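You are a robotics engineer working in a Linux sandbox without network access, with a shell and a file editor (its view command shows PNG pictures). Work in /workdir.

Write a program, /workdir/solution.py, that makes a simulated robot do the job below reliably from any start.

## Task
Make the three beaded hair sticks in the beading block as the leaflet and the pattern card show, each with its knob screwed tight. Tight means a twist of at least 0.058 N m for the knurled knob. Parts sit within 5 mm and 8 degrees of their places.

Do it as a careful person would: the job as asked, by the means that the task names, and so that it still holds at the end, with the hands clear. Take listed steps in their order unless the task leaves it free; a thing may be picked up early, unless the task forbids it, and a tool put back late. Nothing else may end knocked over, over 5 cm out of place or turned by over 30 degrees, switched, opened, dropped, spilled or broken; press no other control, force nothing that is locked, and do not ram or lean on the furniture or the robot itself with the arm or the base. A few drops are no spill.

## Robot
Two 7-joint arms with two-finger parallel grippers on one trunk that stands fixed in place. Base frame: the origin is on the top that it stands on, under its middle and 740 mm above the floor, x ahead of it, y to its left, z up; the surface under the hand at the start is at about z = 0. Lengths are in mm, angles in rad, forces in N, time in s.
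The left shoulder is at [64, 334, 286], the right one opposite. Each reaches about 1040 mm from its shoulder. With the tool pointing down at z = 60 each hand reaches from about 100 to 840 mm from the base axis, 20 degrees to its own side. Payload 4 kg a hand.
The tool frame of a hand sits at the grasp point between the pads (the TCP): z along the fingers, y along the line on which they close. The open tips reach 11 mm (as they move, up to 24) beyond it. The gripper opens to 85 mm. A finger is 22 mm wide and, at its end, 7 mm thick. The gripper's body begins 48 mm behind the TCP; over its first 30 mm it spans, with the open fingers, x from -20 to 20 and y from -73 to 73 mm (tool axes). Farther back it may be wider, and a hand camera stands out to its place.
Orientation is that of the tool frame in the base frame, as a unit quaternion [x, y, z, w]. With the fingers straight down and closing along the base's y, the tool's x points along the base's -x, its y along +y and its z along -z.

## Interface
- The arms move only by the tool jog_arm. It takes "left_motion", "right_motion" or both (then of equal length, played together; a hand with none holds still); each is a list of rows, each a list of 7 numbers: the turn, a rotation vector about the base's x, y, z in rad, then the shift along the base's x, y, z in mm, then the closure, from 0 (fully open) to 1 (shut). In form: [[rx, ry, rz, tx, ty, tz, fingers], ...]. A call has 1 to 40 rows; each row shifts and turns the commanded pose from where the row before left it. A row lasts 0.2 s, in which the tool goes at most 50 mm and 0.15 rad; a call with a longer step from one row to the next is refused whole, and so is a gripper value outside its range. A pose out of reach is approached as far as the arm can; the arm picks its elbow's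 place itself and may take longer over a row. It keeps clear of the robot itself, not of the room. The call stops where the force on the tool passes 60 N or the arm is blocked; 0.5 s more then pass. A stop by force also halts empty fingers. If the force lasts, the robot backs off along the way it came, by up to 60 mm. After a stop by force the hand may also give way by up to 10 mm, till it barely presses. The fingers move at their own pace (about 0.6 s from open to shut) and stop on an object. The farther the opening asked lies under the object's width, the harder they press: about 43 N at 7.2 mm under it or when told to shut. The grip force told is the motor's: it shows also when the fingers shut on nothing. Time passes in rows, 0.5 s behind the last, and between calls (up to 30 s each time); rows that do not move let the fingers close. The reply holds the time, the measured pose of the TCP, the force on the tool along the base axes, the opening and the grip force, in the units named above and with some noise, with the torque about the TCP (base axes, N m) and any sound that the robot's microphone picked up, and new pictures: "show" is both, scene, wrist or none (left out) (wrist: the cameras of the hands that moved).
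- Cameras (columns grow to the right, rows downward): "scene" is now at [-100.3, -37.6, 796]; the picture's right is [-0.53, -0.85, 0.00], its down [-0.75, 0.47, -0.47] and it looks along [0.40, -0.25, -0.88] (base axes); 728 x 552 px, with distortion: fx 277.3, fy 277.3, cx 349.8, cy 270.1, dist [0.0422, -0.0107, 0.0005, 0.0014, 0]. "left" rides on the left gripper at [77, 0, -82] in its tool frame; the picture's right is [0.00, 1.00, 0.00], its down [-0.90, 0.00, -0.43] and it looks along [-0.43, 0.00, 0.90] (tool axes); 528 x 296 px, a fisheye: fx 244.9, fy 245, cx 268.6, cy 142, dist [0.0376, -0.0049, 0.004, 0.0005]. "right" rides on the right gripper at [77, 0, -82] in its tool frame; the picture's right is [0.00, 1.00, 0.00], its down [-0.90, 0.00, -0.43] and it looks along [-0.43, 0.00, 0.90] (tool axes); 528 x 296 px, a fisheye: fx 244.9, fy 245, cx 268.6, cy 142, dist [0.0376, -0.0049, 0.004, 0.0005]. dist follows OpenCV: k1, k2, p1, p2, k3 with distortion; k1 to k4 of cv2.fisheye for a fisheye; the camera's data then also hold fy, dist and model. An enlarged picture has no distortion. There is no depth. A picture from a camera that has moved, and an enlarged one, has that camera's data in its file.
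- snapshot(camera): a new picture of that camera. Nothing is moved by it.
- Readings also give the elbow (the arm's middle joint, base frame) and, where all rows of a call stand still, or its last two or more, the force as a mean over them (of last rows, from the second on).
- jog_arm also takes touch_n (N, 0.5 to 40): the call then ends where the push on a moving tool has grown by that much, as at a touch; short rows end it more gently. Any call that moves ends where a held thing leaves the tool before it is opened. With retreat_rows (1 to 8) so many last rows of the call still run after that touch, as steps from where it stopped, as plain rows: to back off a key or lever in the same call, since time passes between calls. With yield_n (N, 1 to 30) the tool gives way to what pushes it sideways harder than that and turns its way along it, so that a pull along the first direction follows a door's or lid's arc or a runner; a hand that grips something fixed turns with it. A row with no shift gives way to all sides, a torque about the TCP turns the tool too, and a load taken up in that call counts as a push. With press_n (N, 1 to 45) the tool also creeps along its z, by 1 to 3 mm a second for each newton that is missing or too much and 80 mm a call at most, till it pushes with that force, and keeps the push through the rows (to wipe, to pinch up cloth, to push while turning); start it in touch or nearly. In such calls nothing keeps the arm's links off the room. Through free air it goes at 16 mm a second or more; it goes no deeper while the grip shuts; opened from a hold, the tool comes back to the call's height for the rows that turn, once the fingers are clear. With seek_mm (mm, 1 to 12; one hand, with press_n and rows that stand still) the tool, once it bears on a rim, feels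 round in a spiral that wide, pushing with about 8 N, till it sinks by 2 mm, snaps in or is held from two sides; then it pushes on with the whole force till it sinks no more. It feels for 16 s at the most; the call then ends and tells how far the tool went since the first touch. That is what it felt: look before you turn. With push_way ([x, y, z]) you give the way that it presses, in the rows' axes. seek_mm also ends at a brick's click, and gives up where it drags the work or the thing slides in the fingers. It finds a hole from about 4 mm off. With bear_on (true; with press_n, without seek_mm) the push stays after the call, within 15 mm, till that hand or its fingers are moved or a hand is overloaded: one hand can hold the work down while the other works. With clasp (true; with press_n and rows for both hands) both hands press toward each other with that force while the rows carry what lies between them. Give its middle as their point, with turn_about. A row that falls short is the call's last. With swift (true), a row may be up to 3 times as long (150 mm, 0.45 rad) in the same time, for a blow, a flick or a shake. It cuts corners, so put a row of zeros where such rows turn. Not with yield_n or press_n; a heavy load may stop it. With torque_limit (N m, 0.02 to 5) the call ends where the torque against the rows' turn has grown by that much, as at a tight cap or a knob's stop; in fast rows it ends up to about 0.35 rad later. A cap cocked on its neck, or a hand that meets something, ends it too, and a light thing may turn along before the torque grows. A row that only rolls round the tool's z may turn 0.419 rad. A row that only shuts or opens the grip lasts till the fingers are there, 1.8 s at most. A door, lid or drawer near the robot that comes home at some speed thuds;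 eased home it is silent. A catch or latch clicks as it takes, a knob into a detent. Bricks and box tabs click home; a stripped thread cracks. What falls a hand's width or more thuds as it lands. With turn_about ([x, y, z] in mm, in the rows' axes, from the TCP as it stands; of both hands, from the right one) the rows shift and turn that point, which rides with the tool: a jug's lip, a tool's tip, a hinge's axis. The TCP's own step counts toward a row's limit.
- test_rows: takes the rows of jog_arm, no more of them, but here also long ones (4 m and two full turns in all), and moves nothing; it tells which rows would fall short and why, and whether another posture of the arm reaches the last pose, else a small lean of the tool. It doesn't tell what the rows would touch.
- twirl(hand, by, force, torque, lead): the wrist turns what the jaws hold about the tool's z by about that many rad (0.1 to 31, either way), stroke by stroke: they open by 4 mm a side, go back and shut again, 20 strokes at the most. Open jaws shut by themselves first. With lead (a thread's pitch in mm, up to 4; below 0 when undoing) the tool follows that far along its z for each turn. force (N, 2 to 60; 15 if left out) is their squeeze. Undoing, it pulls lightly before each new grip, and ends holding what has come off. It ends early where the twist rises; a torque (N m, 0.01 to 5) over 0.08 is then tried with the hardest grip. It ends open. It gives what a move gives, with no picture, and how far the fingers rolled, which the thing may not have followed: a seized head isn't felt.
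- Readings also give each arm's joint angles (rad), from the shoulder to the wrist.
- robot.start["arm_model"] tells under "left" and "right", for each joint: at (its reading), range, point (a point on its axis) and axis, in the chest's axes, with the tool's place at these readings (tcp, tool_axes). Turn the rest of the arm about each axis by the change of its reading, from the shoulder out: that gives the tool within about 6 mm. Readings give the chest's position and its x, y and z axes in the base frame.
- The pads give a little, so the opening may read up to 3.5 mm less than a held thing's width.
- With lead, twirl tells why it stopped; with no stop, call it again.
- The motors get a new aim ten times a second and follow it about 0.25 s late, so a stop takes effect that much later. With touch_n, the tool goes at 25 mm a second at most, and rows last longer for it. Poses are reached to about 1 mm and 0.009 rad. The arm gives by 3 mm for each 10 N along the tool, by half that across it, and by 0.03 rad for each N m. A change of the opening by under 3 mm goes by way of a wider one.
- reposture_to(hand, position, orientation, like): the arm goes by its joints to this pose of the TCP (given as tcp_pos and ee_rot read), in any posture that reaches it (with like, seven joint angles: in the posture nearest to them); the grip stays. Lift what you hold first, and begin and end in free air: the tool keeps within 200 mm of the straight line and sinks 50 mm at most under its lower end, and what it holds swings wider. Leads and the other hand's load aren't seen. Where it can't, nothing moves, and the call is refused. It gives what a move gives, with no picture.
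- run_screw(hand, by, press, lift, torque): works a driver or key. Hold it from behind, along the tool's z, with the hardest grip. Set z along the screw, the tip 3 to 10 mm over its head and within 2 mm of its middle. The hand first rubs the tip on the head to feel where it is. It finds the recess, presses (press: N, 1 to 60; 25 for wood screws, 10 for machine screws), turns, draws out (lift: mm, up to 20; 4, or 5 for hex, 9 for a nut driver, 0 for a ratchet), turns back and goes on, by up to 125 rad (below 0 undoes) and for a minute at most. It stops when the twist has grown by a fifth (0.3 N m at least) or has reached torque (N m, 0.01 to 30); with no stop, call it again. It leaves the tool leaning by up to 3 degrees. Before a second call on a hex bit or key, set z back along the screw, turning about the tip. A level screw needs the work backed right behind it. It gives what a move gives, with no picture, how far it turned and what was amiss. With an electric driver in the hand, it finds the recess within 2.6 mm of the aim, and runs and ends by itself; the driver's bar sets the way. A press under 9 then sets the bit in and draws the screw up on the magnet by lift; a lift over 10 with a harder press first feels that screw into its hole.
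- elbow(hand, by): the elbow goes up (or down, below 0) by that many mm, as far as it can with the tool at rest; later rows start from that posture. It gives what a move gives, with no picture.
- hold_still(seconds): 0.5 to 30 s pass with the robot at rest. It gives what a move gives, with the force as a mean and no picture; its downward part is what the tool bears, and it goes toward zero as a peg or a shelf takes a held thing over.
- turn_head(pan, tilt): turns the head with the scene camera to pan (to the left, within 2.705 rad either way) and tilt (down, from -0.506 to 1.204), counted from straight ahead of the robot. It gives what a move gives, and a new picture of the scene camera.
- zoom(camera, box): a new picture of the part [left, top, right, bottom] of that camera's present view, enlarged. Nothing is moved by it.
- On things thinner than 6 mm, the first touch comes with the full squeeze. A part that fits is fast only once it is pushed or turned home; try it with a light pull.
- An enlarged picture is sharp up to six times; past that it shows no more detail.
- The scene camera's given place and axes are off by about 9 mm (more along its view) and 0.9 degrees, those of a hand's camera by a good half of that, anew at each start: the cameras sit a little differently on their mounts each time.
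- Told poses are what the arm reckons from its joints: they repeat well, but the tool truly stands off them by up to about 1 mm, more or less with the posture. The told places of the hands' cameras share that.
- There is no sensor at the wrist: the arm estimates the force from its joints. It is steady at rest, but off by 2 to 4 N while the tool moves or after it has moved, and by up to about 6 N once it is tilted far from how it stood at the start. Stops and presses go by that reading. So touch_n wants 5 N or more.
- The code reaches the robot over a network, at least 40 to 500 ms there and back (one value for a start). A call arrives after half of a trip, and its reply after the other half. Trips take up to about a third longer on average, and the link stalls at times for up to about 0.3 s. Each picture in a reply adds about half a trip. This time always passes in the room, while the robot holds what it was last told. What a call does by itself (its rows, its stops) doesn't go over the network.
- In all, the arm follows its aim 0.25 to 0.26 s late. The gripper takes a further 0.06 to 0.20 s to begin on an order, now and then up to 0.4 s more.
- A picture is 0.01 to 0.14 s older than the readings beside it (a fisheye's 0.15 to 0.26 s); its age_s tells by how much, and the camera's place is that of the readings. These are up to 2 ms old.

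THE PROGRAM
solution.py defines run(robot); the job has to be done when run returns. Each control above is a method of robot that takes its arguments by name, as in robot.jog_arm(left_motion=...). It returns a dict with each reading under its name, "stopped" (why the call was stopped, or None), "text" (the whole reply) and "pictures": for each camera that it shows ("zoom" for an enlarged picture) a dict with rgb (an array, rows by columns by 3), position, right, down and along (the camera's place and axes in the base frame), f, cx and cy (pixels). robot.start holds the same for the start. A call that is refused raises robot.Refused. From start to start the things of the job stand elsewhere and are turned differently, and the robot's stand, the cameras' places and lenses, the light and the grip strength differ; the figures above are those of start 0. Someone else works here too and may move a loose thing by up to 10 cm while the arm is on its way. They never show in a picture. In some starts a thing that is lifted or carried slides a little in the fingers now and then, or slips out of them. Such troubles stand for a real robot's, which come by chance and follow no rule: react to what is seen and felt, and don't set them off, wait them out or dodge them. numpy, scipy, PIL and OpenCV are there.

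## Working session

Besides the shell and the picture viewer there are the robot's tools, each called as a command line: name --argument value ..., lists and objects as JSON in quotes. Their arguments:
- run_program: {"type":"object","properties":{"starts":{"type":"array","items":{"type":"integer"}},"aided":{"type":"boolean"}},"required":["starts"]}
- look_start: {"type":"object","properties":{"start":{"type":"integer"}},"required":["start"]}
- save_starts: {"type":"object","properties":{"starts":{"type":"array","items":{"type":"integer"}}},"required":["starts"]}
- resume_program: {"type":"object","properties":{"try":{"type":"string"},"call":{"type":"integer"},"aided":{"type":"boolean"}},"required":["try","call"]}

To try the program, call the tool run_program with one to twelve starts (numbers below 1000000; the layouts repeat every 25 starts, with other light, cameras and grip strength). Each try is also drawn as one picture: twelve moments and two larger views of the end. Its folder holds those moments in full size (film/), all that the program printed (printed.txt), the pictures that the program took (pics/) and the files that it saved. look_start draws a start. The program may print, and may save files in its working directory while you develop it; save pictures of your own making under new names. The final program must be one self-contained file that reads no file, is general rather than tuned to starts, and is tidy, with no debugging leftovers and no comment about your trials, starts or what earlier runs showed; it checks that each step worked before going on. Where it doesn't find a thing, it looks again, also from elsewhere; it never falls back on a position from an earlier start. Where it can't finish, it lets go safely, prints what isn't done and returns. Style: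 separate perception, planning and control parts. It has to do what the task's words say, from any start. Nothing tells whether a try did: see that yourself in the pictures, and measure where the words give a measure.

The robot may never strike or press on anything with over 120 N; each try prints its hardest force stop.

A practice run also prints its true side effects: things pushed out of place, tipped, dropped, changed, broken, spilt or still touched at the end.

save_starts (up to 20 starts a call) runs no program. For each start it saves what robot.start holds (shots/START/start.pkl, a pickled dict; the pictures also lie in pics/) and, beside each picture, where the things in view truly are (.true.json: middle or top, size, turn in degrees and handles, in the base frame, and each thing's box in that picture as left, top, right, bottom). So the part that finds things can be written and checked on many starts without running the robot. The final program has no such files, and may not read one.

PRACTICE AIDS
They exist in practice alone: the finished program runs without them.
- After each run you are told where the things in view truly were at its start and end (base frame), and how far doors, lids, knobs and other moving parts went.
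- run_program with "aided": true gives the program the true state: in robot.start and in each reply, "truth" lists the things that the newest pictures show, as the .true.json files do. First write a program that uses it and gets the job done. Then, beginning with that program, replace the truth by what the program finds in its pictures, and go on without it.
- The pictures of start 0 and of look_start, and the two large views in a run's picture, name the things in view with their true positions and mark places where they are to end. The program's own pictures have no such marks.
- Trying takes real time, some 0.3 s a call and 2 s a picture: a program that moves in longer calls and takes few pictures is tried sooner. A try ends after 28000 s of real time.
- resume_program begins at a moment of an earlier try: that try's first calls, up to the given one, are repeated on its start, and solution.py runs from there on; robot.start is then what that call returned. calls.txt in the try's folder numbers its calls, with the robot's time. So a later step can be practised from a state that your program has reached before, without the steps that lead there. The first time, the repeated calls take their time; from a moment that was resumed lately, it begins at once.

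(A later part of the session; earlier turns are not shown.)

```bash
cd /workdir; sed -n '392,462p' runs/035_start29/log.txt | grep -v "test_\|hold_" | cut -c1-215;  sed -n '566,590p' runs/035_start29/log.txt | grep -v "test_\|hold_" | cut -c1-215
```

```text
      * measure_part ('blue', array([450.7,  37.4,   7. ]), ('blue', 'q=0.52 at=[452.1  36.4   7. ] axis=[-0.4, 0.92, 0.0]'), 'TRUE cube bead [452.5  38.2   7. ] tilt 0 yaw 161.0')
 322 t= 578.5 cpu= 0.6 repos r [] [351.5  75.9 167.8] o=26.0 g=0 F=[-0.1 -0.7  0.5] q=[0.68, 0.44, -0.48, 2.11, 0.68, 1.21, 0.38] dq=0.01 reach<take<go_for<fetch<add_bead
 324 t= 580.3 cpu= 0.0 jog_a r [3] [412.7  51.5  72.9] o=26.0 g=0 F=[-0.1  0.7  0.2] glide<reach<take<go_for<fetch<add_bead
 325 t= 583.5 cpu= 0.0 jog_a r [12, 8] [442.9  41.   27.4] o=26.0 g=0 F=[-0.5  0.4  2.7] feel_to<pick_up<take<go_for<fetch<add_bead
 326 t= 585.0 cpu= 0.0 jog_a r [1] [442.9  40.7  27.2] o=14.0 g=26 F=[-0.6  1.2  2.1] grip<pick_up<take<go_for<fetch<add_bead
 327 t= 587.0 cpu= 0.0 jog_a r [6] [351.5  76.  166.7] o=14.0 g=26 F=[-1.2  0.3 -1.5] glide<pick_up<take<go_for<fetch<add_bead
 328 t= 592.2 cpu= 1.3 repos r [] [528.5 137.5 254.4] o=14.0 g=26 F=[ 1.9 -0.1 -3. ] q=[-0.28, 0.41, -0.26, 1.58, -0.21, 1.3, 1.34] dq=0.04 reach<put_down<go_for<fetch<add_bead
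 329 t= 594.8 cpu= 0.0 repos r [] [784.   64.6 137.8] o=14.0 g=25 F=[-1.3 -1.3 -0.1] q=[-0.78, 0.83, -0.29, 1.37, -0.44, 1.04, 1.87] dq=0.02 reach<put_down<go_for<fetch<add_bead
 331 t= 596.7 cpu= 0.0 jog_a r [3] [784.   65.   42.1] o=14.0 g=26 F=[-0.9 -0.7 -1. ] glide<reach<put_down<go_for<fetch<add_bead
 332 t= 599.2 cpu= 0.0 jog_a r [8, 6] [784.3  65.   27.1] o=14.0 g=26 F=[0.  0.8 0.7] feel_to<put_down<go_for<fetch<add_bead
 333 t= 600.4 cpu= 0.0 jog_a r [1] [784.3  65.   27.3] o=26.5 g=0 F=[0.6 0.  1.2] open_to<put_down<go_for<fetch<add_bead
 334 t= 602.2 cpu= 0.0 jog_a r [5] [784.1  65.7 137.6] o=26.5 g=0 F=[ 0.2  0.1 -2.1] glide<put_down<go_for<fetch<add_bead
 336 t= 604.3 cpu= 0.0 jog_a r [1] [784.3  65.5 136.8] o=28.3 g=0 F=[ 0.9 -0.3  0.1] open_to<reach<take<go_for<fetch<add_bead
 337 t= 606.4 cpu= 0.0 jog_a r [6] [781.1  78.9 211. ] o=28.3 g=0 F=[0.8 1.1 0.5] glide<reach<take<go_for<fetch<add_bead
 339 t= 607.8 cpu= 0.0 zoom r [[227, 45, 315, 133]] close_up<examine<take<go_for<fetch<add_bead
      * is_shown (True, 'blue', 0.71, 'blue', array([781.8,  77.1,   7. ]), 'TRUE cube bead [779.9  78.5   7. ] tilt 90 yaw 150.0')
      * measure_part ('blue', array([780.3,  79.6,  10.5]), ('blue', 'q=0.81 at=[781.8  77.1   7. ] axis=[0.5, 0.87, 0.0]'), 'TRUE cube bead [779.9  78.5   7. ] tilt 90 yaw 150.0')
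 341 t= 610.7 cpu= 0.0 jog_a r [1] [780.6  80.  210.1] o=25.5 g=0 F=[ 0.1 -0.2 -1.3] open_to<reach<take<go_for<fetch<add_bead
 342 t= 612.4 cpu= 0.0 jog_a r [4] [781.8  80.7  81.6] o=25.5 g=0 F=[-0.6  0.9  0.7] glide<reach<take<go_for<fetch<add_bead
 344 t= 613.7 cpu= 0.0 zoom r [[227, 92, 315, 180]] close_up<examine<take<go_for<fetch<add_bead
      * is_shown (True, 'blue', 0.68, 'blue', array([781.2,  76.8,   7. ]), 'TRUE cube bead [779.9  78.5   7. ] tilt 90 yaw 150.0')
      * measure_part ('blue', array([781.8,  77.1,   7. ]), ('blue', 'q=0.71 at=[781.2  76.8   7. ] axis=[0.5, 0.87, 0.0]'), 'TRUE cube bead [779.9  78.5   7. ] tilt 90 yaw 150.0')
 346 t= 616.1 cpu= 0.0 jog_a r [1] [780.4  80.5  80.9] o=25.5 g=0 F=[ 0.8 -0.7 -0.1] glide<reach<take<go_for<fetch<add_bead
 347 t= 619.2 cpu= 0.0 jog_a r [11, 8] [780.9  80.1  25.9] o=25.5 g=0 F=[ 1.5 -0.4  1.4] feel_to<pick_up<take<go_for<fetch<add_bead
 348 t= 620.9 cpu= 0.0 jog_a r [1] [780.9  80.2  26.2] o=14.0 g=26 F=[ 0.1 -0.4  0.4] grip<pick_up<take<go_for<fetch<add_bead
 349 t= 623.7 cpu= 0.0 jog_a r [6] [780.7  80.7 195.4] o=14.0 g=26 F=[ 0.5 -0.4 -0.8] glide<pick_up<take<go_for<fetch<add_bead
 350 t= 630.1 cpu= 0.5 repos r [] [751.7  57.6 129.7] o=14.0 g=26 F=[-0.6  0.4 -2. ] q=[-0.8, 1.33, -0.24, 0.76, -0.66, 1.88, 2.28] dq=0.04 reach<put_down<go_for<fetch<add_bead
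 352 t= 631.9 cpu= 0.0 jog_a r [3] [751.7  58.6  35.7] o=14.0 g=26 F=[-1.1 -1.1  0.2] glide<reach<put_down<go_for<fetch<add_bead
 353 t= 634.1 cpu= 0.0 jog_a r [8, 6] [753.   58.2  27.2] o=14.0 g=26 F=[-0.7 -2.5  0.9] STOP stopped in row 7 (right hand): the force on the tool changed feel_to<put_down<go_for<fetch<add_bead
 354 t= 636.4 cpu= 0.0 jog_a r [7, 8] [753.1  58.5  26.1] o=14.0 g=26 F=[-2.1  0.9  3.2] STOP stopped in row 7 (right hand): the force on the tool changed feel_to<put_down<go_for<fetch<add_bead
 355 t= 637.6 cpu= 0.0 jog_a r [1] [752.7  57.9  26.3] o=26.5 g=0 F=[-2.   1.5  2.2] open_to<put_down<go_for<fetch<add_bead
 356 t= 639.4 cpu= 0.0 jog_a r [5] [751.5  58.1 128.9] o=26.5 g=0 F=[-1.9  0.6 -0.6] glide<put_down<go_for<fetch<add_bead
 357 t= 642.5 cpu= 0.1 repos r [] [740.8  70.1 216.2] o=26.5 g=0 F=[ 0.6  0.4 -0.6] q=[-0.27, 0.6, 0.01, 1.31, -0.0, 1.23, 1.86] dq=0.01 reach<take<go_for<fetch<add_bead
 359 t= 644.3 cpu= 0.0 jog_a r [1] [741.   70.1 216.2] o=27.6 g=0 F=[ 0.   0.9 -0.3] open_to<reach<take<go_for<fetch<add_bead
 361 t= 645.7 cpu= 0.0 zoom r [[227, 46, 315, 134]] close_up<examine<take<go_for<fetch<add_bead
      * is_shown (np.False_, 'blue', 0.13, 'white', array([748.1,  65.2,   7. ]), 'TRUE cube bead [758.7  53.    7. ] tilt 90 yaw -180.0')
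      * measure_part ('blue', array([741. ,  69.6,  16.1]), None, 'TRUE cube bead [758.7  53.    7. ] tilt 90 yaw -180.0')
 362 t= 647.4 cpu= 0.1 jog_a r [1] [741.   70.1 216.2] o=27.6 g=0 F=[0.3 1.2 0.1] glide<examine<take<go_for<fetch<add_bead
 364 t= 648.7 cpu= 0.0 snaps r [] look<examine<take<go_for<fetch<add_bead
 365 t= 648.7 cpu= 0.0 zoom r [[167, 0, 376, 209]] close_up<examine<take<go_for<fetch<add_bead
PRINT trying again: the blue part is not where it was
 367 t= 651.3 cpu= 0.0 jog_a r [1] [760.6  52.2 206.9] o=27.6 g=0 F=[-1.1  1.6 -0.3] glide<reach<take<go_for<fetch<add_bead
 369 t= 652.6 cpu= 0.0 zoom r [[228, 46, 316, 134]] close_up<examine<take<go_for<fetch<add_bead
      * is_shown (True, 'blue', 0.75, 'blue', array([760.2,  51.8,   7. ]), 'TRUE cube bead [758.7  53.    7. ] tilt 90 yaw -180.0')
      * measure_part ('blue', array([760.6,  51.8,   7. ]), ('blue', 'q=0.84 at=[760.2  51.8   7. ] axis=[-0.0, 1.0, 0.0]'), 'TRUE cube bead [758.7  53.    7. ] tilt 90 yaw -180.0')
 371 t= 655.6 cpu= 0.0 jog_a r [1] [760.2  52.3 207.2] o=26.0 g=0 F=[0.8 1.1 0.8] open_to<reach<take<go_for<fetch<add_bead
 372 t= 657.0 cpu= 0.0 jog_a r [3] [757.9  54.9  81.8] o=26.0 g=0 F=[ 0.5 -0.1 -0.1] glide<reach<take<go_for<fetch<add_bead
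 374 t= 658.3 cpu= 0.0 zoom r [[228, 93, 316, 181]] close_up<examine<take<go_for<fetch<add_bead
      * is_shown (True, 'blue', 0.76, 'blue', array([760.3,  51.8,   7. ]), 'TRUE cube bead [758.7  53.    7. ] tilt 90 yaw -180.0')
      * measure_part ('blue', array([760.2,  51.8,   7. ]), ('blue', 'q=0.86 at=[760.3  51.8   7. ] axis=[0.0, 1.0, 0.0]'), 'TRUE cube bead [758.7  53.    7. ] tilt 90 yaw -180.0')
 376 t= 660.7 cpu= 0.0 jog_a r [1] [757.3  54.7  81.8] o=26.0 g=0 F=[ 1.5 -0.3 -1.3] glide<reach<take<go_for<fetch<add_bead
 377 t= 663.8 cpu= 0.0 jog_a r [11, 8] [757.3  54.3  26.3] o=26.0 g=0 F=[-0.5  0.1  0.2] feel_to<pick_up<take<go_for<fetch<add_bead
 378 t= 665.2 cpu= 0.0 jog_a r [1] [757.3  54.3  26.3] o=14.0 g=26 F=[-0.7 -0.2  0.7] grip<pick_up<take<go_for<fetch<add_bead
 379 t= 667.2 cpu= 0.0 jog_a r [6] [757.6  54.  197.2] o=14.0 g=26 F=[-0.2 -0.5 -0.3] glide<pick_up<take<go_for<fetch<add_bead
 380 t= 671.3 cpu= 0.4 repos r [] [721.6  48.2 130. ] o=14.0 g=27 F=[-1.4  0.7 -1.5] q=[-0.82, 1.25, -0.23, 0.96, -0.65, 1.8, 2.37] dq=0.02 reach<put_down<go_for<fetch<add_bead
 465 t= 788.5 cpu= 0.0 zoom r [[228, 93, 316, 181]] close_up<examine<take<go_for<fetch<add_bead
      * is_shown (True, 'blue', 0.73, 'blue', array([750.5,  56.4,   7. ]), 'TRUE cube bead [751.7  58.7   7. ] tilt 90 yaw 179.0')
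      * measure_part ('blue', array([753.8,  56.9,   7. ]), ('blue', 'q=0.51 at=[750.5  56.4   7. ] axis=[-0.01, 1.0, 0.0]'), 'TRUE cube bead [751.7  58.7   7. ] tilt 90 yaw 179.0')
 466 t= 794.9 cpu= 0.6 repos r [] [753.2  54.7 196. ] o=26.0 g=0 F=[-0.9  0.6 -0.5] q=[-0.3, 0.63, 0.03, 1.34, -0.02, 1.18, -1.23] dq=0.03 reach<take<go_for<fetch<add_bead
 468 t= 796.8 cpu= 0.0 jog_a r [3] [752.6  54.4  81.1] o=26.0 g=0 F=[0.2 0.7 1.2] glide<reach<take<go_for<fetch<add_bead
 469 t= 799.8 cpu= 0.0 jog_a r [11, 8] [752.4  53.8  25.8] o=26.0 g=0 F=[ 0.   0.4 -0.4] feel_to<pick_up<take<go_for<fetch<add_bead
 470 t= 801.1 cpu= 0.0 jog_a r [1] [752.5  53.9  26.1] o=14.0 g=26 F=[ 0.2 -0.4 -0.5] grip<pick_up<take<go_for<fetch<add_bead
 471 t= 803.1 cpu= 0.0 jog_a r [6] [752.2  54.4 196.5] o=14.0 g=26 F=[ 0.5  0.4 -1.9] glide<pick_up<take<go_for<fetch<add_bead
 472 t= 809.2 cpu= 0.5 repos r [] [804.8  14.8  95.6] o=14.0 g=26 F=[-1.3 -0.4  0.4] q=[-0.48, 0.65, 0.02, 2.14, 0.41, -0.41, -0.47] dq=0.01 reach<put_down<go_for<fetch<add_bead
 473 t= 812.6 cpu= 0.0 repos r [] [778.6  48.  129.8] o=14.0 g=25 F=[-3.1 -0.9 -0.1] q=[-0.68, 0.88, -0.01, 2.34, 0.66, -1.25, 0.05] dq=0.01 reach<put_down<go_for<fetch<add_bead
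 475 t= 814.4 cpu= 0.0 jog_a r [3] [778.7  47.7  34.7] o=14.0 g=26 F=[-2.5  0.   2.6] glide<reach<put_down<go_for<fetch<add_bead
 476 t= 816.7 cpu= 0.0 jog_a r [8, 6] [778.9  48.   26.9] o=14.0 g=26 F=[-2.2  0.   4.3] STOP stopped in row 7 (right hand): the force on the tool changed feel_to<put_down<go_for<fetch<add_bead
 477 t= 819.0 cpu= 0.0 jog_a r [6, 8] [778.7  47.7  26. ] o=14.0 g=26 F=[-3.6  1.3  4.8] STOP stopped in row 6 (right hand): the force on the tool changed feel_to<put_down<go_for<fetch<add_bead
 478 t= 820.7 cpu= 0.0 jog_a r [1] [778.5  47.5  25.7] o=26.5 g=0 F=[-3.2 -1.7  1.5] open_to<put_down<go_for<fetch<add_bead
 479 t= 822.6 cpu= 0.0 jog_a r [5] [778.2  48.2 129.1] o=26.5 g=0 F=[-2.3 -0.4  0.9] glide<put_down<go_for<fetch<add_bead
 480 t= 825.9 cpu= 0.2 repos r [] [925.7  -5.6 139.8] o=26.5 g=0 F=[-1.7  0.9  0.3] q=[-0.56, 0.74, -0.02, 1.95, 0.14, -0.52, -0.18] dq=0.02 reach<take<go_for<fetch<add_bead
 481 t= 832.2 cpu= 0.0 repos r [] [789.8  59.1 215.3] o=26.5 g=0 F=[ 0.4  0.  -0.4] q=[-0.34, 0.69, -0.0, 1.15, -0.0, 1.3, -0.19] dq=0.01 reach<take<go_for<fetch<add_bead
 483 t= 834.1 cpu= 0.0 jog_a r [1] [789.8  59.1 215.7] o=28.3 g=0 F=[-0.8  0.9 -1.7] open_to<reach<take<go_for<fetch<add_bead
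 485 t= 835.4 cpu= 0.0 zoom r [[227, 46, 315, 134]] close_up<examine<take<go_for<fetch<add_bead
      * is_shown (True, 'blue', 0.72, 'blue', array([786.9,  53.5,   7. ]), 'TRUE cube bead [788.4  54.4   7. ] tilt 0 yaw -133.0')
      * measure_part ('blue', array([790.2,  59.1,  15.5]), ('blue', 'q=0.81 at=[786.9  53.5   7. ] axis=[0.0, 0.0, 1.0]'), 'TRUE cube bead [788.4  54.4   7. ] tilt 0 yaw -133.0')
```

```bash
cd /workdir; wc -l dev/src/*.py; ls runs | tail -8
```

```text
   224 dev/src/00_head.py
   229 dev/src/10_view.py
   265 dev/src/11_bench.py
   280 dev/src/12_parts.py
    98 dev/src/13_model.py
   257 dev/src/20_planning.py
   300 dev/src/21_moves.py
   284 dev/src/30_control.py
   141 dev/src/40_survey.py
   271 dev/src/41_job.py
   252 dev/src/42_build.py
    57 dev/src/43_run.py
  2658 total
033_start11
033_start7
033_start8
034_start10
035_start28
035_start29
035_start30
035_start31
```

```bash
cd /workdir; cat dev/src/00_head.py dev/src/10_view.py dev/src/11_bench.py
```

```text
"""Make three beaded hair sticks in the beading block.

The left hand stands the sticks in the block and holds each one while its knob is screwed
on; the right hand threads the beads and turns the knobs.  Lengths are in mm, angles in
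rad and places in the robot's base frame.  A pose is a 4 x 4 matrix.
"""
import functools
import heapq
import itertools
import math
from dataclasses import dataclass, field

import cv2
import numpy as np
from scipy.optimize import least_squares, minimize
from scipy.spatial.transform import Rotation


class Trouble(Exception):
    """A step did not work."""


# ======================================================================================
# Geometry
# ======================================================================================

UP = np.array([0.0, 0.0, 1.0])
deg = math.radians
norm = np.linalg.norm
inverse = np.linalg.inv


def unit(vectors):
    return vectors / np.maximum(norm(vectors, axis=-1, keepdims=True), 1e-9)


def wrap(angle, period=2 * math.pi):
    return (angle + period / 2) % period - period / 2


def heading(angle):
    return np.array([math.cos(angle), math.sin(angle), 0.0])


def azimuth(vector):
    return math.atan2(vector[1], vector[0])


def at_height(point, z):
    return np.array([point[0], point[1], z])


def apart(a, b):
    """Distance of two points as seen from above."""
    return math.hypot(a[0] - b[0], a[1] - b[1])


def frame(place, x=(1.0, 0.0, 0.0), z=UP):
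    """The pose at `place` with the given z axis, and its x axis nearest to `x`."""
    z = unit(np.asarray(z, float))
    y = unit(np.cross(z, x))
    result = np.eye(4)
    result[:3] = np.column_stack([np.cross(y, z), y, z, place])
    return result


def moved(pose, shift=(0.0, 0.0, 0.0), turn=(0.0, 0.0, 0.0)):
    """`pose`, shifted and turned about its own origin; both are given in the outer axes."""
    result = pose.copy()
    result[:3, :3] = Rotation.from_rotvec(turn).as_matrix() @ pose[:3, :3]
    result[:3, 3] += shift
    return result


def step_between(start, end):
    """The shift and the turn that take one pose to another."""
    turn = Rotation.from_matrix(end[:3, :3] @ start[:3, :3].T).as_rotvec()
    return end[:3, 3] - start[:3, 3], turn


def carry(pose, points):
    """Points of a pose's own frame in the outer frame."""
    return np.asarray(points, float) @ pose[:3, :3].T + pose[:3, 3]


def tool_pose(place, facing, lean=0.0):
    """Fingers down, camera towards the azimuth `facing`; `lean` swings the fingers that way."""
    side = heading(facing)
    return frame(place, side * math.cos(lean) + UP * math.sin(lean),
                 side * math.sin(lean) - UP * math.cos(lean))


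def between(start, end, shift_step, turn_step):
    """Even steps on the straight way from one pose to another, without the first."""
    shift, turn = step_between(start, end)
    count = max(1, math.ceil(norm(shift) / shift_step), math.ceil(norm(turn) / turn_step))
    return [moved(start, shift * k / count, turn * k / count) for k in range(1, count + 1)]


def backed(pose, distance):
    """A tool pose drawn back along its fingers."""
    return moved(pose, -distance * pose[:3, 2])


def tilt_of(pose):
    return math.acos(min(1.0, max(-1.0, pose[2, 2])))


class Box:
    """A box about a pose, grown all round by `pad`.  With thin sides it is a rod."""

    def __init__(self, pose, half, pad=0.0):
        self.pose, self.half, self.pad = pose, np.asarray(half, float), pad
        extent = np.abs(pose[:3, :3]) @ self.half + pad
        self.low, self.high = pose[:3, 3] - extent, pose[:3, 3] + extent

    @classmethod
    def spanning(cls, pose, low, high, pad=0.0):
        low, high = np.asarray(low, float), np.asarray(high, float)
        return cls(pose @ frame((low + high) / 2), np.abs(high - low) / 2, pad)

    @classmethod
    def rod(cls, start, end, radius):
        axis = np.subtract(end, start)
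        across = np.eye(3)[np.argmin(np.abs(axis))]
        return cls(frame(np.add(start, end) / 2, across, axis), (0, 0, norm(axis) / 2), radius)

    def distance(self, points):
        out = np.abs((points - self.pose[:3, 3]) @ self.pose[:3, :3]) - self.half
        return norm(np.maximum(out, 0), axis=-1) + np.minimum(out.max(axis=-1), 0) - self.pad

    def balls(self, spacing):
        """Rows of x, y, z and radius that fill the box."""
        ticks = [np.linspace(-h, h, math.ceil(2 * h / spacing) + 1) for h in self.half]
        centres = carry(self.pose, list(itertools.product(*ticks)))
        return np.column_stack([centres, np.full(len(centres), self.pad)])


# ======================================================================================
# The kit
# ======================================================================================

class Shape:
    """A turned or faceted body about its z axis, kept as short pieces of its edges.

    `profile` lists (radius, height) from the bottom up.  Each piece has a middle, a span
    and the normals of the two faces that meet in it; a smooth piece shows only where it
    is on the outline.
    """
    ROUND = 24

    def __init__(self, profile, sides=ROUND, bore=0.0):
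        self.sides, self.height = sides, profile[-1][1] - profile[0][1]
        self.radius = max(radius for radius, _ in profile)
        self.is_round = sides == self.ROUND
        self.width = 2 * self.radius * (1 if self.is_round else math.cos(math.pi / sides))
        self.pitch = 2 * math.pi / sides
        self.has_top = not bore
        rings = [self._ring(radius, z, sides) for radius, z in profile]
        bands = [unit(np.cross(np.roll(low, -1, 0) - low, high - low))
                 for low, high in zip(rings, rings[1:])]
        faces = [np.tile(-UP, (sides, 1)), *bands, np.tile(UP, (sides, 1))]
        edges = [(ring, np.roll(ring, -1, 0), below, above, False)
                 for ring, below, above in zip(rings, faces, faces[1:])]
        edges += [(low, high, np.roll(band, 1, 0), band, self.is_round)
                  for low, high, band in zip(rings, rings[1:], bands)]
        for way in (-1, 1) if bore else ():
            rim = self._ring(bore / 2, way * self.height / 2, self.ROUND)
            face = np.tile(way * UP, (self.ROUND, 1))
            edges.append((rim, np.roll(rim, -1, 0), face, face, False))
        pieces = []
        for start, end, one, other, smooth in edges:
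            count = math.ceil(norm(end[0] - start[0]) / 2)
            span = (end - start) / count
            smooth = smooth | (np.sum(one * other, axis=1) > 0.9) & (one is not other)
            pieces += [(start + (k + 0.5) * span, span, one, other, smooth) for k in range(count)]
        self.middles, self.spans, self.one, self.other, self.smooth = (
            np.concatenate(column) for column in zip(*pieces))

    @staticmethod
    def _ring(radius, z, sides):
        angles = (np.arange(sides) + 0.5) * 2 * math.pi / sides
        return np.column_stack([radius * np.cos(angles), radius * np.sin(angles), np.full(sides, z)])

    def edges(self, pose, eye):
        """Middles, spans and weights of the pieces that show from `eye`."""
        sight = (eye - pose[:3, 3]) @ pose[:3, :3] - self.middles
        one, other = (np.einsum("ij,ij->i", sight, normals) > 0 for normals in (self.one, self.other))
        outline = one != other
        shown = outline | (one & ~self.smooth)
        return (carry(pose, self.middles[shown]), self.spans[shown] @ pose[:3, :3].T,
                np.where(outline[shown], 1.0, 0.8))


def chamfered(radius, height, chamfer):
    half = height / 2
    return [(radius - chamfer, -half), (radius, chamfer - half),
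            (radius, half - chamfer), (radius - chamfer, half)]


CUBE = Shape([(9.9, -7), (9.9, 7)], sides=4, bore=5.4)
HEXAGON = Shape([(9, -6), (9, 6)], sides=6, bore=5.4)
BARREL = Shape(chamfered(7.5, 14, 2), bore=5.4)
DISC = Shape(chamfered(9.55, 9, 1.2), bore=5.0)
KNOB = Shape([(7, -7.5), (7, -1.5), (6.7, 2), (6, 4.2), (4.8, 6), (3.1, 7.5)])
KIT = {"red": DISC, "white": DISC, "pink": BARREL, "purple": BARREL, "blue": CUBE,
       "teal": CUBE, "green": HEXAGON, "yellow": HEXAGON, "brass": KNOB}
BEADS_PER_STICK = 4

# A stick, measured along its axis from the middle of its collar.
POINT, COLLAR, TIP = -106.0, 6.0, 62.0
SHAFT_WIDTH = 7.4
PIN_END = [(1.95, TIP - 1), (1.05, TIP)]
STICK = Shape([(1.2, POINT - 0.5), (SHAFT_WIDTH / 2, POINT + 15.5), (SHAFT_WIDTH / 2, -4.5), (5.9, -4.5),
               (5.9, COLLAR), (1.95, COLLAR), *PIN_END])
THREAD_PITCH, THREAD_RUN = 0.7, 4.2
TIGHT = 0.058

BLOCK_SIZE = np.array([220.0, 44.0, 50.0])
HOLE_SPACING, HOLE_WIDTH, HOLE_DEPTH = 75.0, 8.0, 45.0
HOLES = np.array([(k * HOLE_SPACING, 0, BLOCK_SIZE[2]) for k in (-1, 0, 1)])
CRADLE_HEIGHT = 20.0
MAT_SIZE, MAT_HEIGHT, PEG_SPACING = np.array([250.0, 150.0]), 8.0, 50.0
BOARD_WIDTHS, BOARD_LENGTH = (420, 260), 312


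# ======================================================================================
# Perception
# ======================================================================================

class Camera:
    """A lens at a told pose.  `seat`, shared by all pictures of one camera, corrects the pose."""

    def __init__(self, picture, seat, told=None):
        self.told = frame(picture["position"], picture["right"], picture["along"]) if told is None else told
        self.seat = seat
        self.focal = np.array([picture["f"], picture.get("fy", picture["f"])], float)
        self.centre = np.array([picture["cx"], picture["cy"]], float) - 0.5
        self.fisheye = picture.get("model") == "fisheye"
        self.dist = np.array(picture.get("dist", np.zeros(5)), float)
        self.size = np.array(picture["rgb"].shape[1::-1])

    @property
    def pose(self):
        return self.told @ self.seat

    @property
    def eye(self):
        return self.pose[:3, 3]

    def project(self, points):
        pose, k = self.pose, self.dist
        local = (np.asarray(points, float) - pose[:3, 3]) @ pose[:3, :3]
        flat, depth = local[..., :2], local[..., 2:]
        if self.fisheye:
            radius = np.maximum(norm(flat, axis=-1, keepdims=True), 1e-9)
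            angle = np.arctan2(radius, depth)
            flat = flat * angle / radius * np.polyval([*k[::-1], 1], angle ** 2)
        else:
            flat = flat / np.maximum(depth, 1.0)
            if k.any():
                square = np.minimum(np.sum(flat ** 2, axis=-1, keepdims=True), 4.0)
                skew = k[[3, 2]]
                flat = (flat * (np.polyval([k[4], k[1], k[0], 1], square) + 2 * (flat @ skew)[..., None])
                        + skew * square)
        return flat * self.focal + self.centre

    def rays(self, pixels):
        flat = ((np.asarray(pixels, float) - self.centre) / self.focal).reshape(-1, 1, 2)
        undo = cv2.fisheye.undistortPoints if self.fisheye else cv2.undistortPoints
        flat = undo(flat, np.eye(3), self.dist).reshape(np.shape(pixels))
        return unit(np.concatenate([flat, np.ones_like(flat[..., :1])], -1) @ self.pose[:3, :3].T)

    def on_level(self, pixels, z):
        rays = self.rays(pixels)
        return self.eye + rays * (z - self.eye[2]) / np.minimum(rays[..., 2:], -1e-3)

    def shows(self, points, border=0):
        pixels = self.project(points)
        return np.all((pixels >= border) & (pixels <= self.size - 1 - border), axis=-1)

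    def scale(self, point):
        """Pixels to the mm at a point."""
        return norm(self.project(point + self.pose[:3, 0]) - self.project(point))


class View(Camera):
    """A picture, freed of its colour cast."""

    def __init__(self, picture, seat):
        super().__init__(picture, seat)
        rgb = picture["rgb"].astype(np.float32) / 255
        some = rgb[::3, ::3].reshape(-1, 3)
        pale = some[(some.min(1) > 0.8 * some.max(1)) & (some.max(1) > 0.4) & (some.max(1) < 0.98)]
        if len(pale) > 200:
            white = pale[pale.sum(1) >= np.median(pale.sum(1))].mean(0)
            rgb *= white.mean() / white
        self.rgb = rgb
        self._edges = {}

    def sample(self, points):
        """The colours at a grid of points; black where the picture does not reach."""
        return cv2.remap(self.rgb, self.project(points).astype(np.float32), None, cv2.INTER_LINEAR)

    def edges(self, blur, spread=0.0):
        """How clearly an edge runs through each pixel, as a vector at twice the edge's angle."""
        key = round(max(blur, 0.8), 1), round(spread, 1)
        if key not in self._edges:
            if spread:
                self._edges[key] = cv2.GaussianBlur(self.edges(blur), (0, 0), spread)
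            else:
                tones = np.log(cv2.GaussianBlur(self.rgb, (0, 0), key[0]) + 0.08)
                tones = 2 * tones - tones.mean(2, keepdims=True)
                across, down = (cv2.Sobel(tones, -1, *order) * key[0] / 8 for order in ((1, 0), (0, 1)))
                xx, yy, xy = (np.sum(a * b, 2) for a, b in ((across, across), (down, down), (across, down)))
                strength = np.sqrt(xx + yy) + 1e-6
                half = 0.02 + 3 * np.median(strength)
                self._edges[key] = np.dstack([yy - xx, -2 * xy]) / (strength * (strength + half))[..., None]
        return self._edges[key]


def grid(pose, x_range, y_range, step):
    """Points in rows on the xy plane of a pose."""
    x, y = np.meshgrid(*map(np.arange, *zip(x_range, y_range), np.broadcast_to(step, 2)))
    return carry(pose, np.dstack([x, y, np.zeros_like(x)]))


def smooth(image, sigma):
    return cv2.GaussianBlur(image.astype(np.float32), (0, 0), sigma)


def hsv(rgb):
    """Hue in degrees, saturation and value."""
    return cv2.split(cv2.cvtColor(rgb, cv2.COLOR_RGB2HSV))


def peaks(score, least, spacing):
    """Rows and columns of the local maxima above `least`, highest first."""
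    around = cv2.dilate(score, np.ones((2 * spacing + 1,) * 2, np.uint8))
    found = np.argwhere((score >= around) & (score > least))
    return [tuple(at) for at in found[np.argsort(-score[tuple(found.T)])]]


def blobs(mask):
    """Rows and columns of each connected patch of a mask."""
    count, labels, boxes, _ = cv2.connectedComponentsWithStats(mask.astype(np.uint8), connectivity=4)
    for label in range(1, count):
        left, top, width, height, area = boxes[label]
        if area >= 6:
            rows, columns = np.nonzero(labels[top:top + height, left:left + width] == label)
            yield rows + top, columns + left


def ring_kernel(inner, outer, step):
    ticks = np.arange(-math.ceil(outer / step), math.ceil(outer / step) + 1) * step
    radius = np.hypot(*np.meshgrid(ticks, ticks))
    kernel = ((radius >= inner) & (radius <= outer)).astype(np.float32)
    return kernel / kernel.sum()


def meeting_point(eyes, rays):
    """The point nearest to all rays; the last but one axis counts the rays."""
    across = np.eye(3) - rays[..., :, None] * rays[..., None, :]
    pull = (across @ np.asarray(eyes)[..., None]).sum(-3)
    return np.linalg.solve(across.sum(-3) + 1e-9 * np.eye(3), pull)[..., 0]
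< truncated lines 366-381 >
...->s", found, way), weights[inside].sum()


@dataclass
class Fit:
    shape: Shape
    pose: np.ndarray
    found: float
    sought: float

    @property
    def evidence(self):
        """Edges that show speak for the pose, and those that are missing against it."""
        return self.found - 0.25 * self.sought

    @property
    def quality(self):
        return self.found / max(self.sought, 1.0)

    @property
    def place(self):
        return self.pose[:3, 3]


def sweep(shape, pose, view, reach, at=(0.0, 0.0, 0.0)):
    """The best fit among level shifts of a pose by up to `reach`; `at` is the point that counts."""
    point = carry(pose, at)
    scale = view.scale(point)
    ticks = np.arange(-reach, reach + 0.01, 0.5)
    shifts = np.array([(x, y) for x in ticks for y in ticks if math.hypot(x, y) <= reach]) * scale
    shifts = shifts[np.argsort(norm(shifts, axis=1))]
    found, sought = edge_match(shape, pose, view, view.edges(0.2 * scale, 0.3 * scale), shifts)
    best = np.argmax(found)
    shift = view.on_level(view.project(point) + shifts[best], point[2]) - point
    return Fit(shape, moved(pose, shift), found[best], sought)


def refine(shape, pose, views, freedoms, stiffness=0.0):
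    """The best fit near a pose.

    Each freedom is a shift and a turn of about the size to try; `stiffness` is the evidence
    that one such step has to bring.
    """
    freedoms = np.array([np.concatenate(freedom) for freedom in freedoms], float)
    maps = [view.edges(0.2 * view.scale(pose[:3, 3])) for view in views]

    def fit_at(steps):
        change = steps @ freedoms
        trial = moved(pose, change[:3], change[3:])
        found, sought = zip(*(edge_match(shape, trial, *pair) for pair in zip(views, maps)))
        return Fit(shape, trial, float(np.sum(found)), sum(sought))

    count = len(freedoms)
    best = minimize(lambda steps: stiffness * steps @ steps - fit_at(steps).evidence, np.zeros(count),
                    method="Nelder-Mead",
                    options={"initial_simplex": np.vstack([np.zeros(count), np.eye(count)]),
                             "xatol": 0.04, "fatol": 0.02})
    return fit_at(best.x)


def sliding(*directions):
    return [(0.5 * np.asarray(direction), np.zeros(3)) for direction in directions]


def turning(*axes, by=0.06):
    return [(np.zeros(3), by * np.asarray(axis)) for axis in axes]


def best_of(fits):
    return max(fits, key=lambda fit: fit.evidence)


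LEVEL = sliding((1, 0, 0), (0, 1, 0))


# ---- The block, and the seat of a hand's camera --------------------------------------

def find_block(view, centre, reach):
    """The block's frame, from three dark spots in a row on wood within `reach` of a place.

    The frame lies on the table under the middle hole, with x along the row and away from the robot.
    """
    step = 1.5
    points = grid(frame(at_height(centre, BLOCK_SIZE[2])), (-reach, reach), (-reach, reach), step)
    rgb = view.sample(points)
    hue, saturation, value = hsv(rgb)
    wood = (hue > 12) & (hue < 50) & (saturation > 0.3) & (value > 0.15)
    ring = ring_kernel(8, 14, step)
    darker = 1 - smooth(value, 1.5 / step) / (cv2.filter2D(value, -1, ring) + 0.01)
    darker *= cv2.filter2D(wood.astype(np.float32), -1, ring) > 0.9
    spots = peaks(darker, 0.12, 8)[:60]
    rows = [(min(darker[a], darker[b], darker[c]), a, b, c)
            for a, c in itertools.combinations(spots, 2)
            if abs(apart(points[a], points[c]) - 2 * HOLE_SPACING) < 9
            for b in spots if apart(points[b], (points[a] + points[c]) / 2) < 4]
    if not rows:
        return None
    holes = np.array([points[at] for at in max(rows)[1:]])
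    near, far = sorted(holes[::2], key=norm)
    return frame(at_height(holes.mean(0), 0), far - near)


def hole_ray(view, guess):
    """The direction, in the camera's own axes, of the hole near `guess`."""
    step = 0.2
    points = grid(frame(guess), (-16, 16), (-16, 16), step)
    if not view.shows(points[::20, ::20], border=2).all():
        return None
    red = smooth(view.sample(points)[..., 0], 1)
    light, dark = np.median(red), np.percentile(red, 2)
    for patch in blobs(red < (light + dark) / 2) if dark < 0.6 * light else ():
        width = 2 * step * math.sqrt(len(patch[0]) / math.pi)
        if abs(width - HOLE_WIDTH) < 2 and np.ptp(patch, axis=1).max() * step < HOLE_WIDTH + 3:
            return view.rays(view.project(points[patch].mean(0))) @ view.pose[:3, :3]
    return None


def calibrate(views, block, doubt):
    """Set the seat of the views' camera so that all see the holes alike, and give the block's frame.

    `block` is that frame as far as it is known, which is to about `doubt` mm.
    """
    def seat_of(x):
        return moved(np.eye(4), x[:3], x[3:6] / 100)

    def block_of(x):
        return moved(block, x[6:9], x[9] / HOLE_SPACING * UP)

    def misses(x, sights):
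        seat, holes = seat_of(x), carry(block_of(x), HOLES)
        seen = [(carry(inverse(told @ seat), holes[k]), ray) for told, k, ray in sights]
        off = [(point - ray * (point @ ray))[:2] / (0.1 + norm(point) / 1000) for point, ray in seen]
        return np.concatenate([*off, x / (4, 4, 6, 0.7, 0.7, 0.7, doubt, doubt, 0.4, doubt)])

    x = np.zeros(10)
    for _ in range(3):
        sights = [(view.told, k, ray) for view in views for k, hole in enumerate(carry(block_of(x), HOLES))
                  if (ray := hole_ray(view, hole)) is not None]
        if len(sights) < 5:
            return None
        best = least_squares(misses, x, loss="soft_l1", args=(sights,))
        x = best.x
        views[0].seat[:] = seat_of(x)
    return block_of(x) if len(sights) >= 10 and np.median(np.abs(best.fun)) < 1.5 else None


def numbered_forwards(views, block):
    """Whether the numerals, read from the side of the block that bears them, go along its x."""
    ink = {}
    for side in (-1, 1):
        face = block @ frame((0, side * BLOCK_SIZE[1] / 2, 0), z=(0, -1, 0))
        points = grid(face, (-100, 100), (12, 42), 1)
        outward = side * block[:3, 1]
        view = max((view for view in views if view.shows(points[::5, ::5]).all()), default=None,
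                   key=lambda view: unit(view.eye - face[:3, 3]) @ outward)
        value = smooth(hsv(view.sample(points))[2], 0.7) if view else np.ones(points.shape[:2])
        marks = np.max(1 - value / (np.median(value, axis=1, keepdims=True) + 0.01), axis=0)
        ink[side] = np.median([marks[100 + at - 8:100 + at + 8].max() for at in (-75, 0, 75)])
    return ink[-1] >= ink[1]


# ---- The leaflet and the card --------------------------------------------------------

@dataclass
class Board:
    """A printed board that leans back: x runs along its foot, y up its face, z out of it."""
    pose: np.ndarray
    width: int

    def box(self):
        return Box.spanning(self.pose, (0, 0, -120), (self.width, BOARD_LENGTH, 0), pad=6)


def print_cloud(views):
    """Printed marks that two views share, as points in space."""
    sift = cv2.SIFT_create(contrastThreshold=0.015)
    marks = []
    for view in views:
        grey = cv2.cvtColor(np.uint8(np.clip(view.rgb, 0, 1) * 255), cv2.COLOR_RGB2GRAY)
        found, looks = sift.detectAndCompute(cv2.resize(grey, None, fx=2, fy=2), None)
        if len(found) > 1:
            marks.append((view, view.rays(np.array([mark.pt for mark in found]) / 2 - 0.25), looks))
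    cloud = [np.zeros((0, 3))]
    for (one, rays, looks), (other, other_rays, other_looks) in itertools.combinations(marks, 2):
        pairs = [(first.queryIdx, first.trainIdx)
                 for first, second in cv2.BFMatcher().knnMatch(looks, other_looks, 2)
                 if first.distance < 0.8 * second.distance]
        if pairs:
            both = np.stack([rays[[a for a, _ in pairs]], other_rays[[b for _, b in pairs]]], 1)
            points = meeting_point([one.eye, other.eye], both)
            miss = norm(np.cross(points - one.eye, both[:, 0]), axis=1)
            cloud.append(points[(miss < 3) & (norm(np.cross(both[:, 0], both[:, 1]), axis=1) > 0.15)])
    return np.concatenate(cloud)


def find_boards(views):
    """The leaflet and the card: each a leaning plane that print lies on, between two edges of paper."""
    cloud = print_cloud(views)
    cloud = cloud[(cloud[:, 2] > 10) & (cloud[:, 2] < 320)]
    chance, boards = np.random.default_rng(0), []
    widths = list(BOARD_WIDTHS)
    while widths and len(cloud) >= 20:
        a, b, c = cloud[chance.integers(len(cloud), size=(3, 3000))]
        normals = unit(np.cross(b - a, c - a))
        leaning = np.abs(np.abs(normals[:, 2]) - 0.5) < 0.2
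        near = np.abs(cloud @ normals.T - np.sum(a * normals, axis=1)) < 4
        on = near[:, np.argmax(near.sum(0) * leaning)]
        for _ in range(3):
            if on.sum() < 20:
                return boards
            plane = plane_of(cloud[on])
            x, _, off = carry(inverse(plane), cloud).T
            left, width = paper_span(views, plane, x[on], widths)
            on = (np.abs(off) < 4) & (x > left) & (x < left + width)
        boards.append(Board(plane @ frame((left, 0, 0)), width))
        widths.remove(width)
        cloud = cloud[boards[-1].box().distance(cloud) > 15]
    return boards


def plane_of(points):
    """The leaning plane through points, with its origin and its x axis on the table."""
    middle = points.mean(0)
    normal = np.linalg.svd(points - middle, full_matrices=False)[2][2]
    normal *= np.sign(normal[2])
    plane = frame(middle, np.cross(UP, normal), normal)
    return plane @ frame((0, -middle[2] / plane[2, 1], 0))


def paper_span(views, plane, marks, widths):
    """The left edge and the width of a sheet: brightness steps up at one side and down at the other."""
    start = marks.min() - max(widths)
    points = grid(plane, (start, marks.max() + max(widths)), (0, BOARD_LENGTH), (1, 3))
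    tones = np.log(np.array([view.sample(points)[..., 2] for view in views]) + 0.05)
    rise = np.clip(tones[..., 6:] - tones[..., :-6], -0.08, 0.08).mean((0, 1))
    spans = []
    for width in widths:
        lefts = start + 3 + np.arange(len(rise) - width)
        covered = np.mean(np.abs(marks[:, None] - lefts - width / 2) < width / 2, axis=0)
        scores = rise[:-width] - rise[width:] + 0.05 * covered
        spans.append((scores.max(), lefts[scores.argmax()], width))
    return max(spans)[1:]


HUES = {"red": 8, "brass": 42, "yellow": 50, "green": 106, "teal": 180, "blue": 225, "purple": 265, "pink": 345}
GOLDEN, ROSY = ("brass", "yellow"), ("pink", "red")
# The colours that the light can make alike, with the middle and the spread of their hues.
FAMILIES = {GOLDEN: (46, 11), ROSY: (349, 32), ("green",): (106, 16), ("teal",): (183, 18),
            ("blue",): (226, 16), ("purple",): (266, 18)}


def alike(colour, other):
    return colour == other or any(colour in names and other in names for names in FAMILIES)


def hue_name(hues):
    """The kit's colour that is nearest to the middle one of these hues."""
    hue = np.median(wrap(hues - 140, 360)) + 140
    return min(HUES, key=lambda name: abs(wrap(hue - HUES[name], 360)))


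def colour_of(pixels):
    """The kit's colour that most of these pixels have, or None."""
    hue, saturation, value = (channel.ravel() for channel in hsv(pixels.reshape(1, -1, 3)))
    coloured = (saturation > 0.3) & (value > 0.1)
    if coloured.mean() > 0.3:
        return hue_name(hue[coloured])
    return "white" if np.median(value) > 0.3 else None


def read_pattern(rgb):
    """The beads of each stick, bottom up, on a square-on picture of the card (1 mm a pixel)."""
    _, saturation, value = hsv(rgb)
    cover = ((saturation > 0.35) & (value > 0.3)).sum(0) > 70
    columns = [run for is_column, run in runs(cover) if is_column and 25 < len(run) < 70]
    pattern = []
    for column in columns:
        middle = column[len(column) // 2]
        rows = [colour_of(row) for row in rgb[:, middle - 12:middle + 13]]
        bands = [(colour, len(run)) for colour, run in runs(rows) if len(run) >= 6]
        brass = [k for k, (colour, _) in enumerate(bands) if colour == "brass"]
        between = bands[brass[0]:brass[-1]] if brass else []
        pattern.append(tuple(colour for colour, height in between if colour != "brass" and height > 15))
    complete = len(pattern) == 3 and all(len(beads) == BEADS_PER_STICK and None not in beads for beads in pattern)
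    return tuple(pattern) if complete else None


def runs(values):
    for value, run in itertools.groupby(range(len(values)), key=values.__getitem__):
        yield value, list(run)


def find_pattern(views, boards):
    """The pattern as most views of the card have it.  Their brightest blend is free of the fingers."""
    readings = []
    for board in boards:
        points = grid(board.pose, (0, board.width), (0, BOARD_LENGTH), 1)
        pictures = np.array([view.sample(points) for view in views])
        blend = np.take_along_axis(pictures, pictures.max(3, keepdims=True).argmax(0)[None], 0)[0]
        readings += filter(None, map(read_pattern, [*pictures, blend]))
    return max(readings, key=readings.count, default=None)


# ---- The mat -------------------------------------------------------------------------

class Mat:
    """The pegged mat, from its frame on the table."""

    def __init__(self, pose):
        self.pose, self.half = pose, MAT_SIZE / 2
        self.box = Box.spanning(pose, (*-self.half, 0), (*self.half, MAT_HEIGHT), pad=0.3)
        ticks = (np.arange(PEG_SPACING / 2 - half, half, PEG_SPACING) for half in self.half)
        self.pegs = [carry(pose, (x, y, MAT_HEIGHT + 2)) for x, y in itertools.product(*ticks)]

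    def inside(self, point):
        """How far a place lies inside the mat's edge; below 0 outside."""
        return np.min(self.half - np.abs(carry(inverse(self.pose), point)[:2]))

    def inward(self, point):
        local = carry(inverse(self.pose), point)[:2]
        axis = np.argmin(self.half - np.abs(local))
        return -np.sign(local[axis]) * self.pose[:3, axis]


def find_mat(views, area):
    """The grey-blue rectangle of the mat's size within a grid of points."""
    points = area + MAT_HEIGHT * UP
    pictures = np.array([view.sample(points) for view in views])
    blueness = np.log(pictures + 0.02) @ (-1, -0.3, 1)
    blueness = np.ma.median(np.ma.array(blueness, mask=pictures.max(3) < 0.25), axis=0)
    blueness = smooth((blueness - np.ma.median(blueness)).filled(0), 1)
    found = [(15, None)]
    for level in np.arange(0.03, 0.2, 0.01):
        for patch in blobs(cv2.morphologyEx(np.uint8(blueness > level), cv2.MORPH_OPEN, np.ones((17, 17), np.uint8))):
            centre, size, angle = cv2.minAreaRect(points[patch][:, :2].astype(np.float32))
            pose = frame((*centre, 0), heading(deg(angle + 90 * (size[1] > size[0]))))
            found.append((norm(sorted(size, reverse=True) - MAT_SIZE), Mat(pose)))
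    return min(found, key=lambda entry: entry[0])[1]
```

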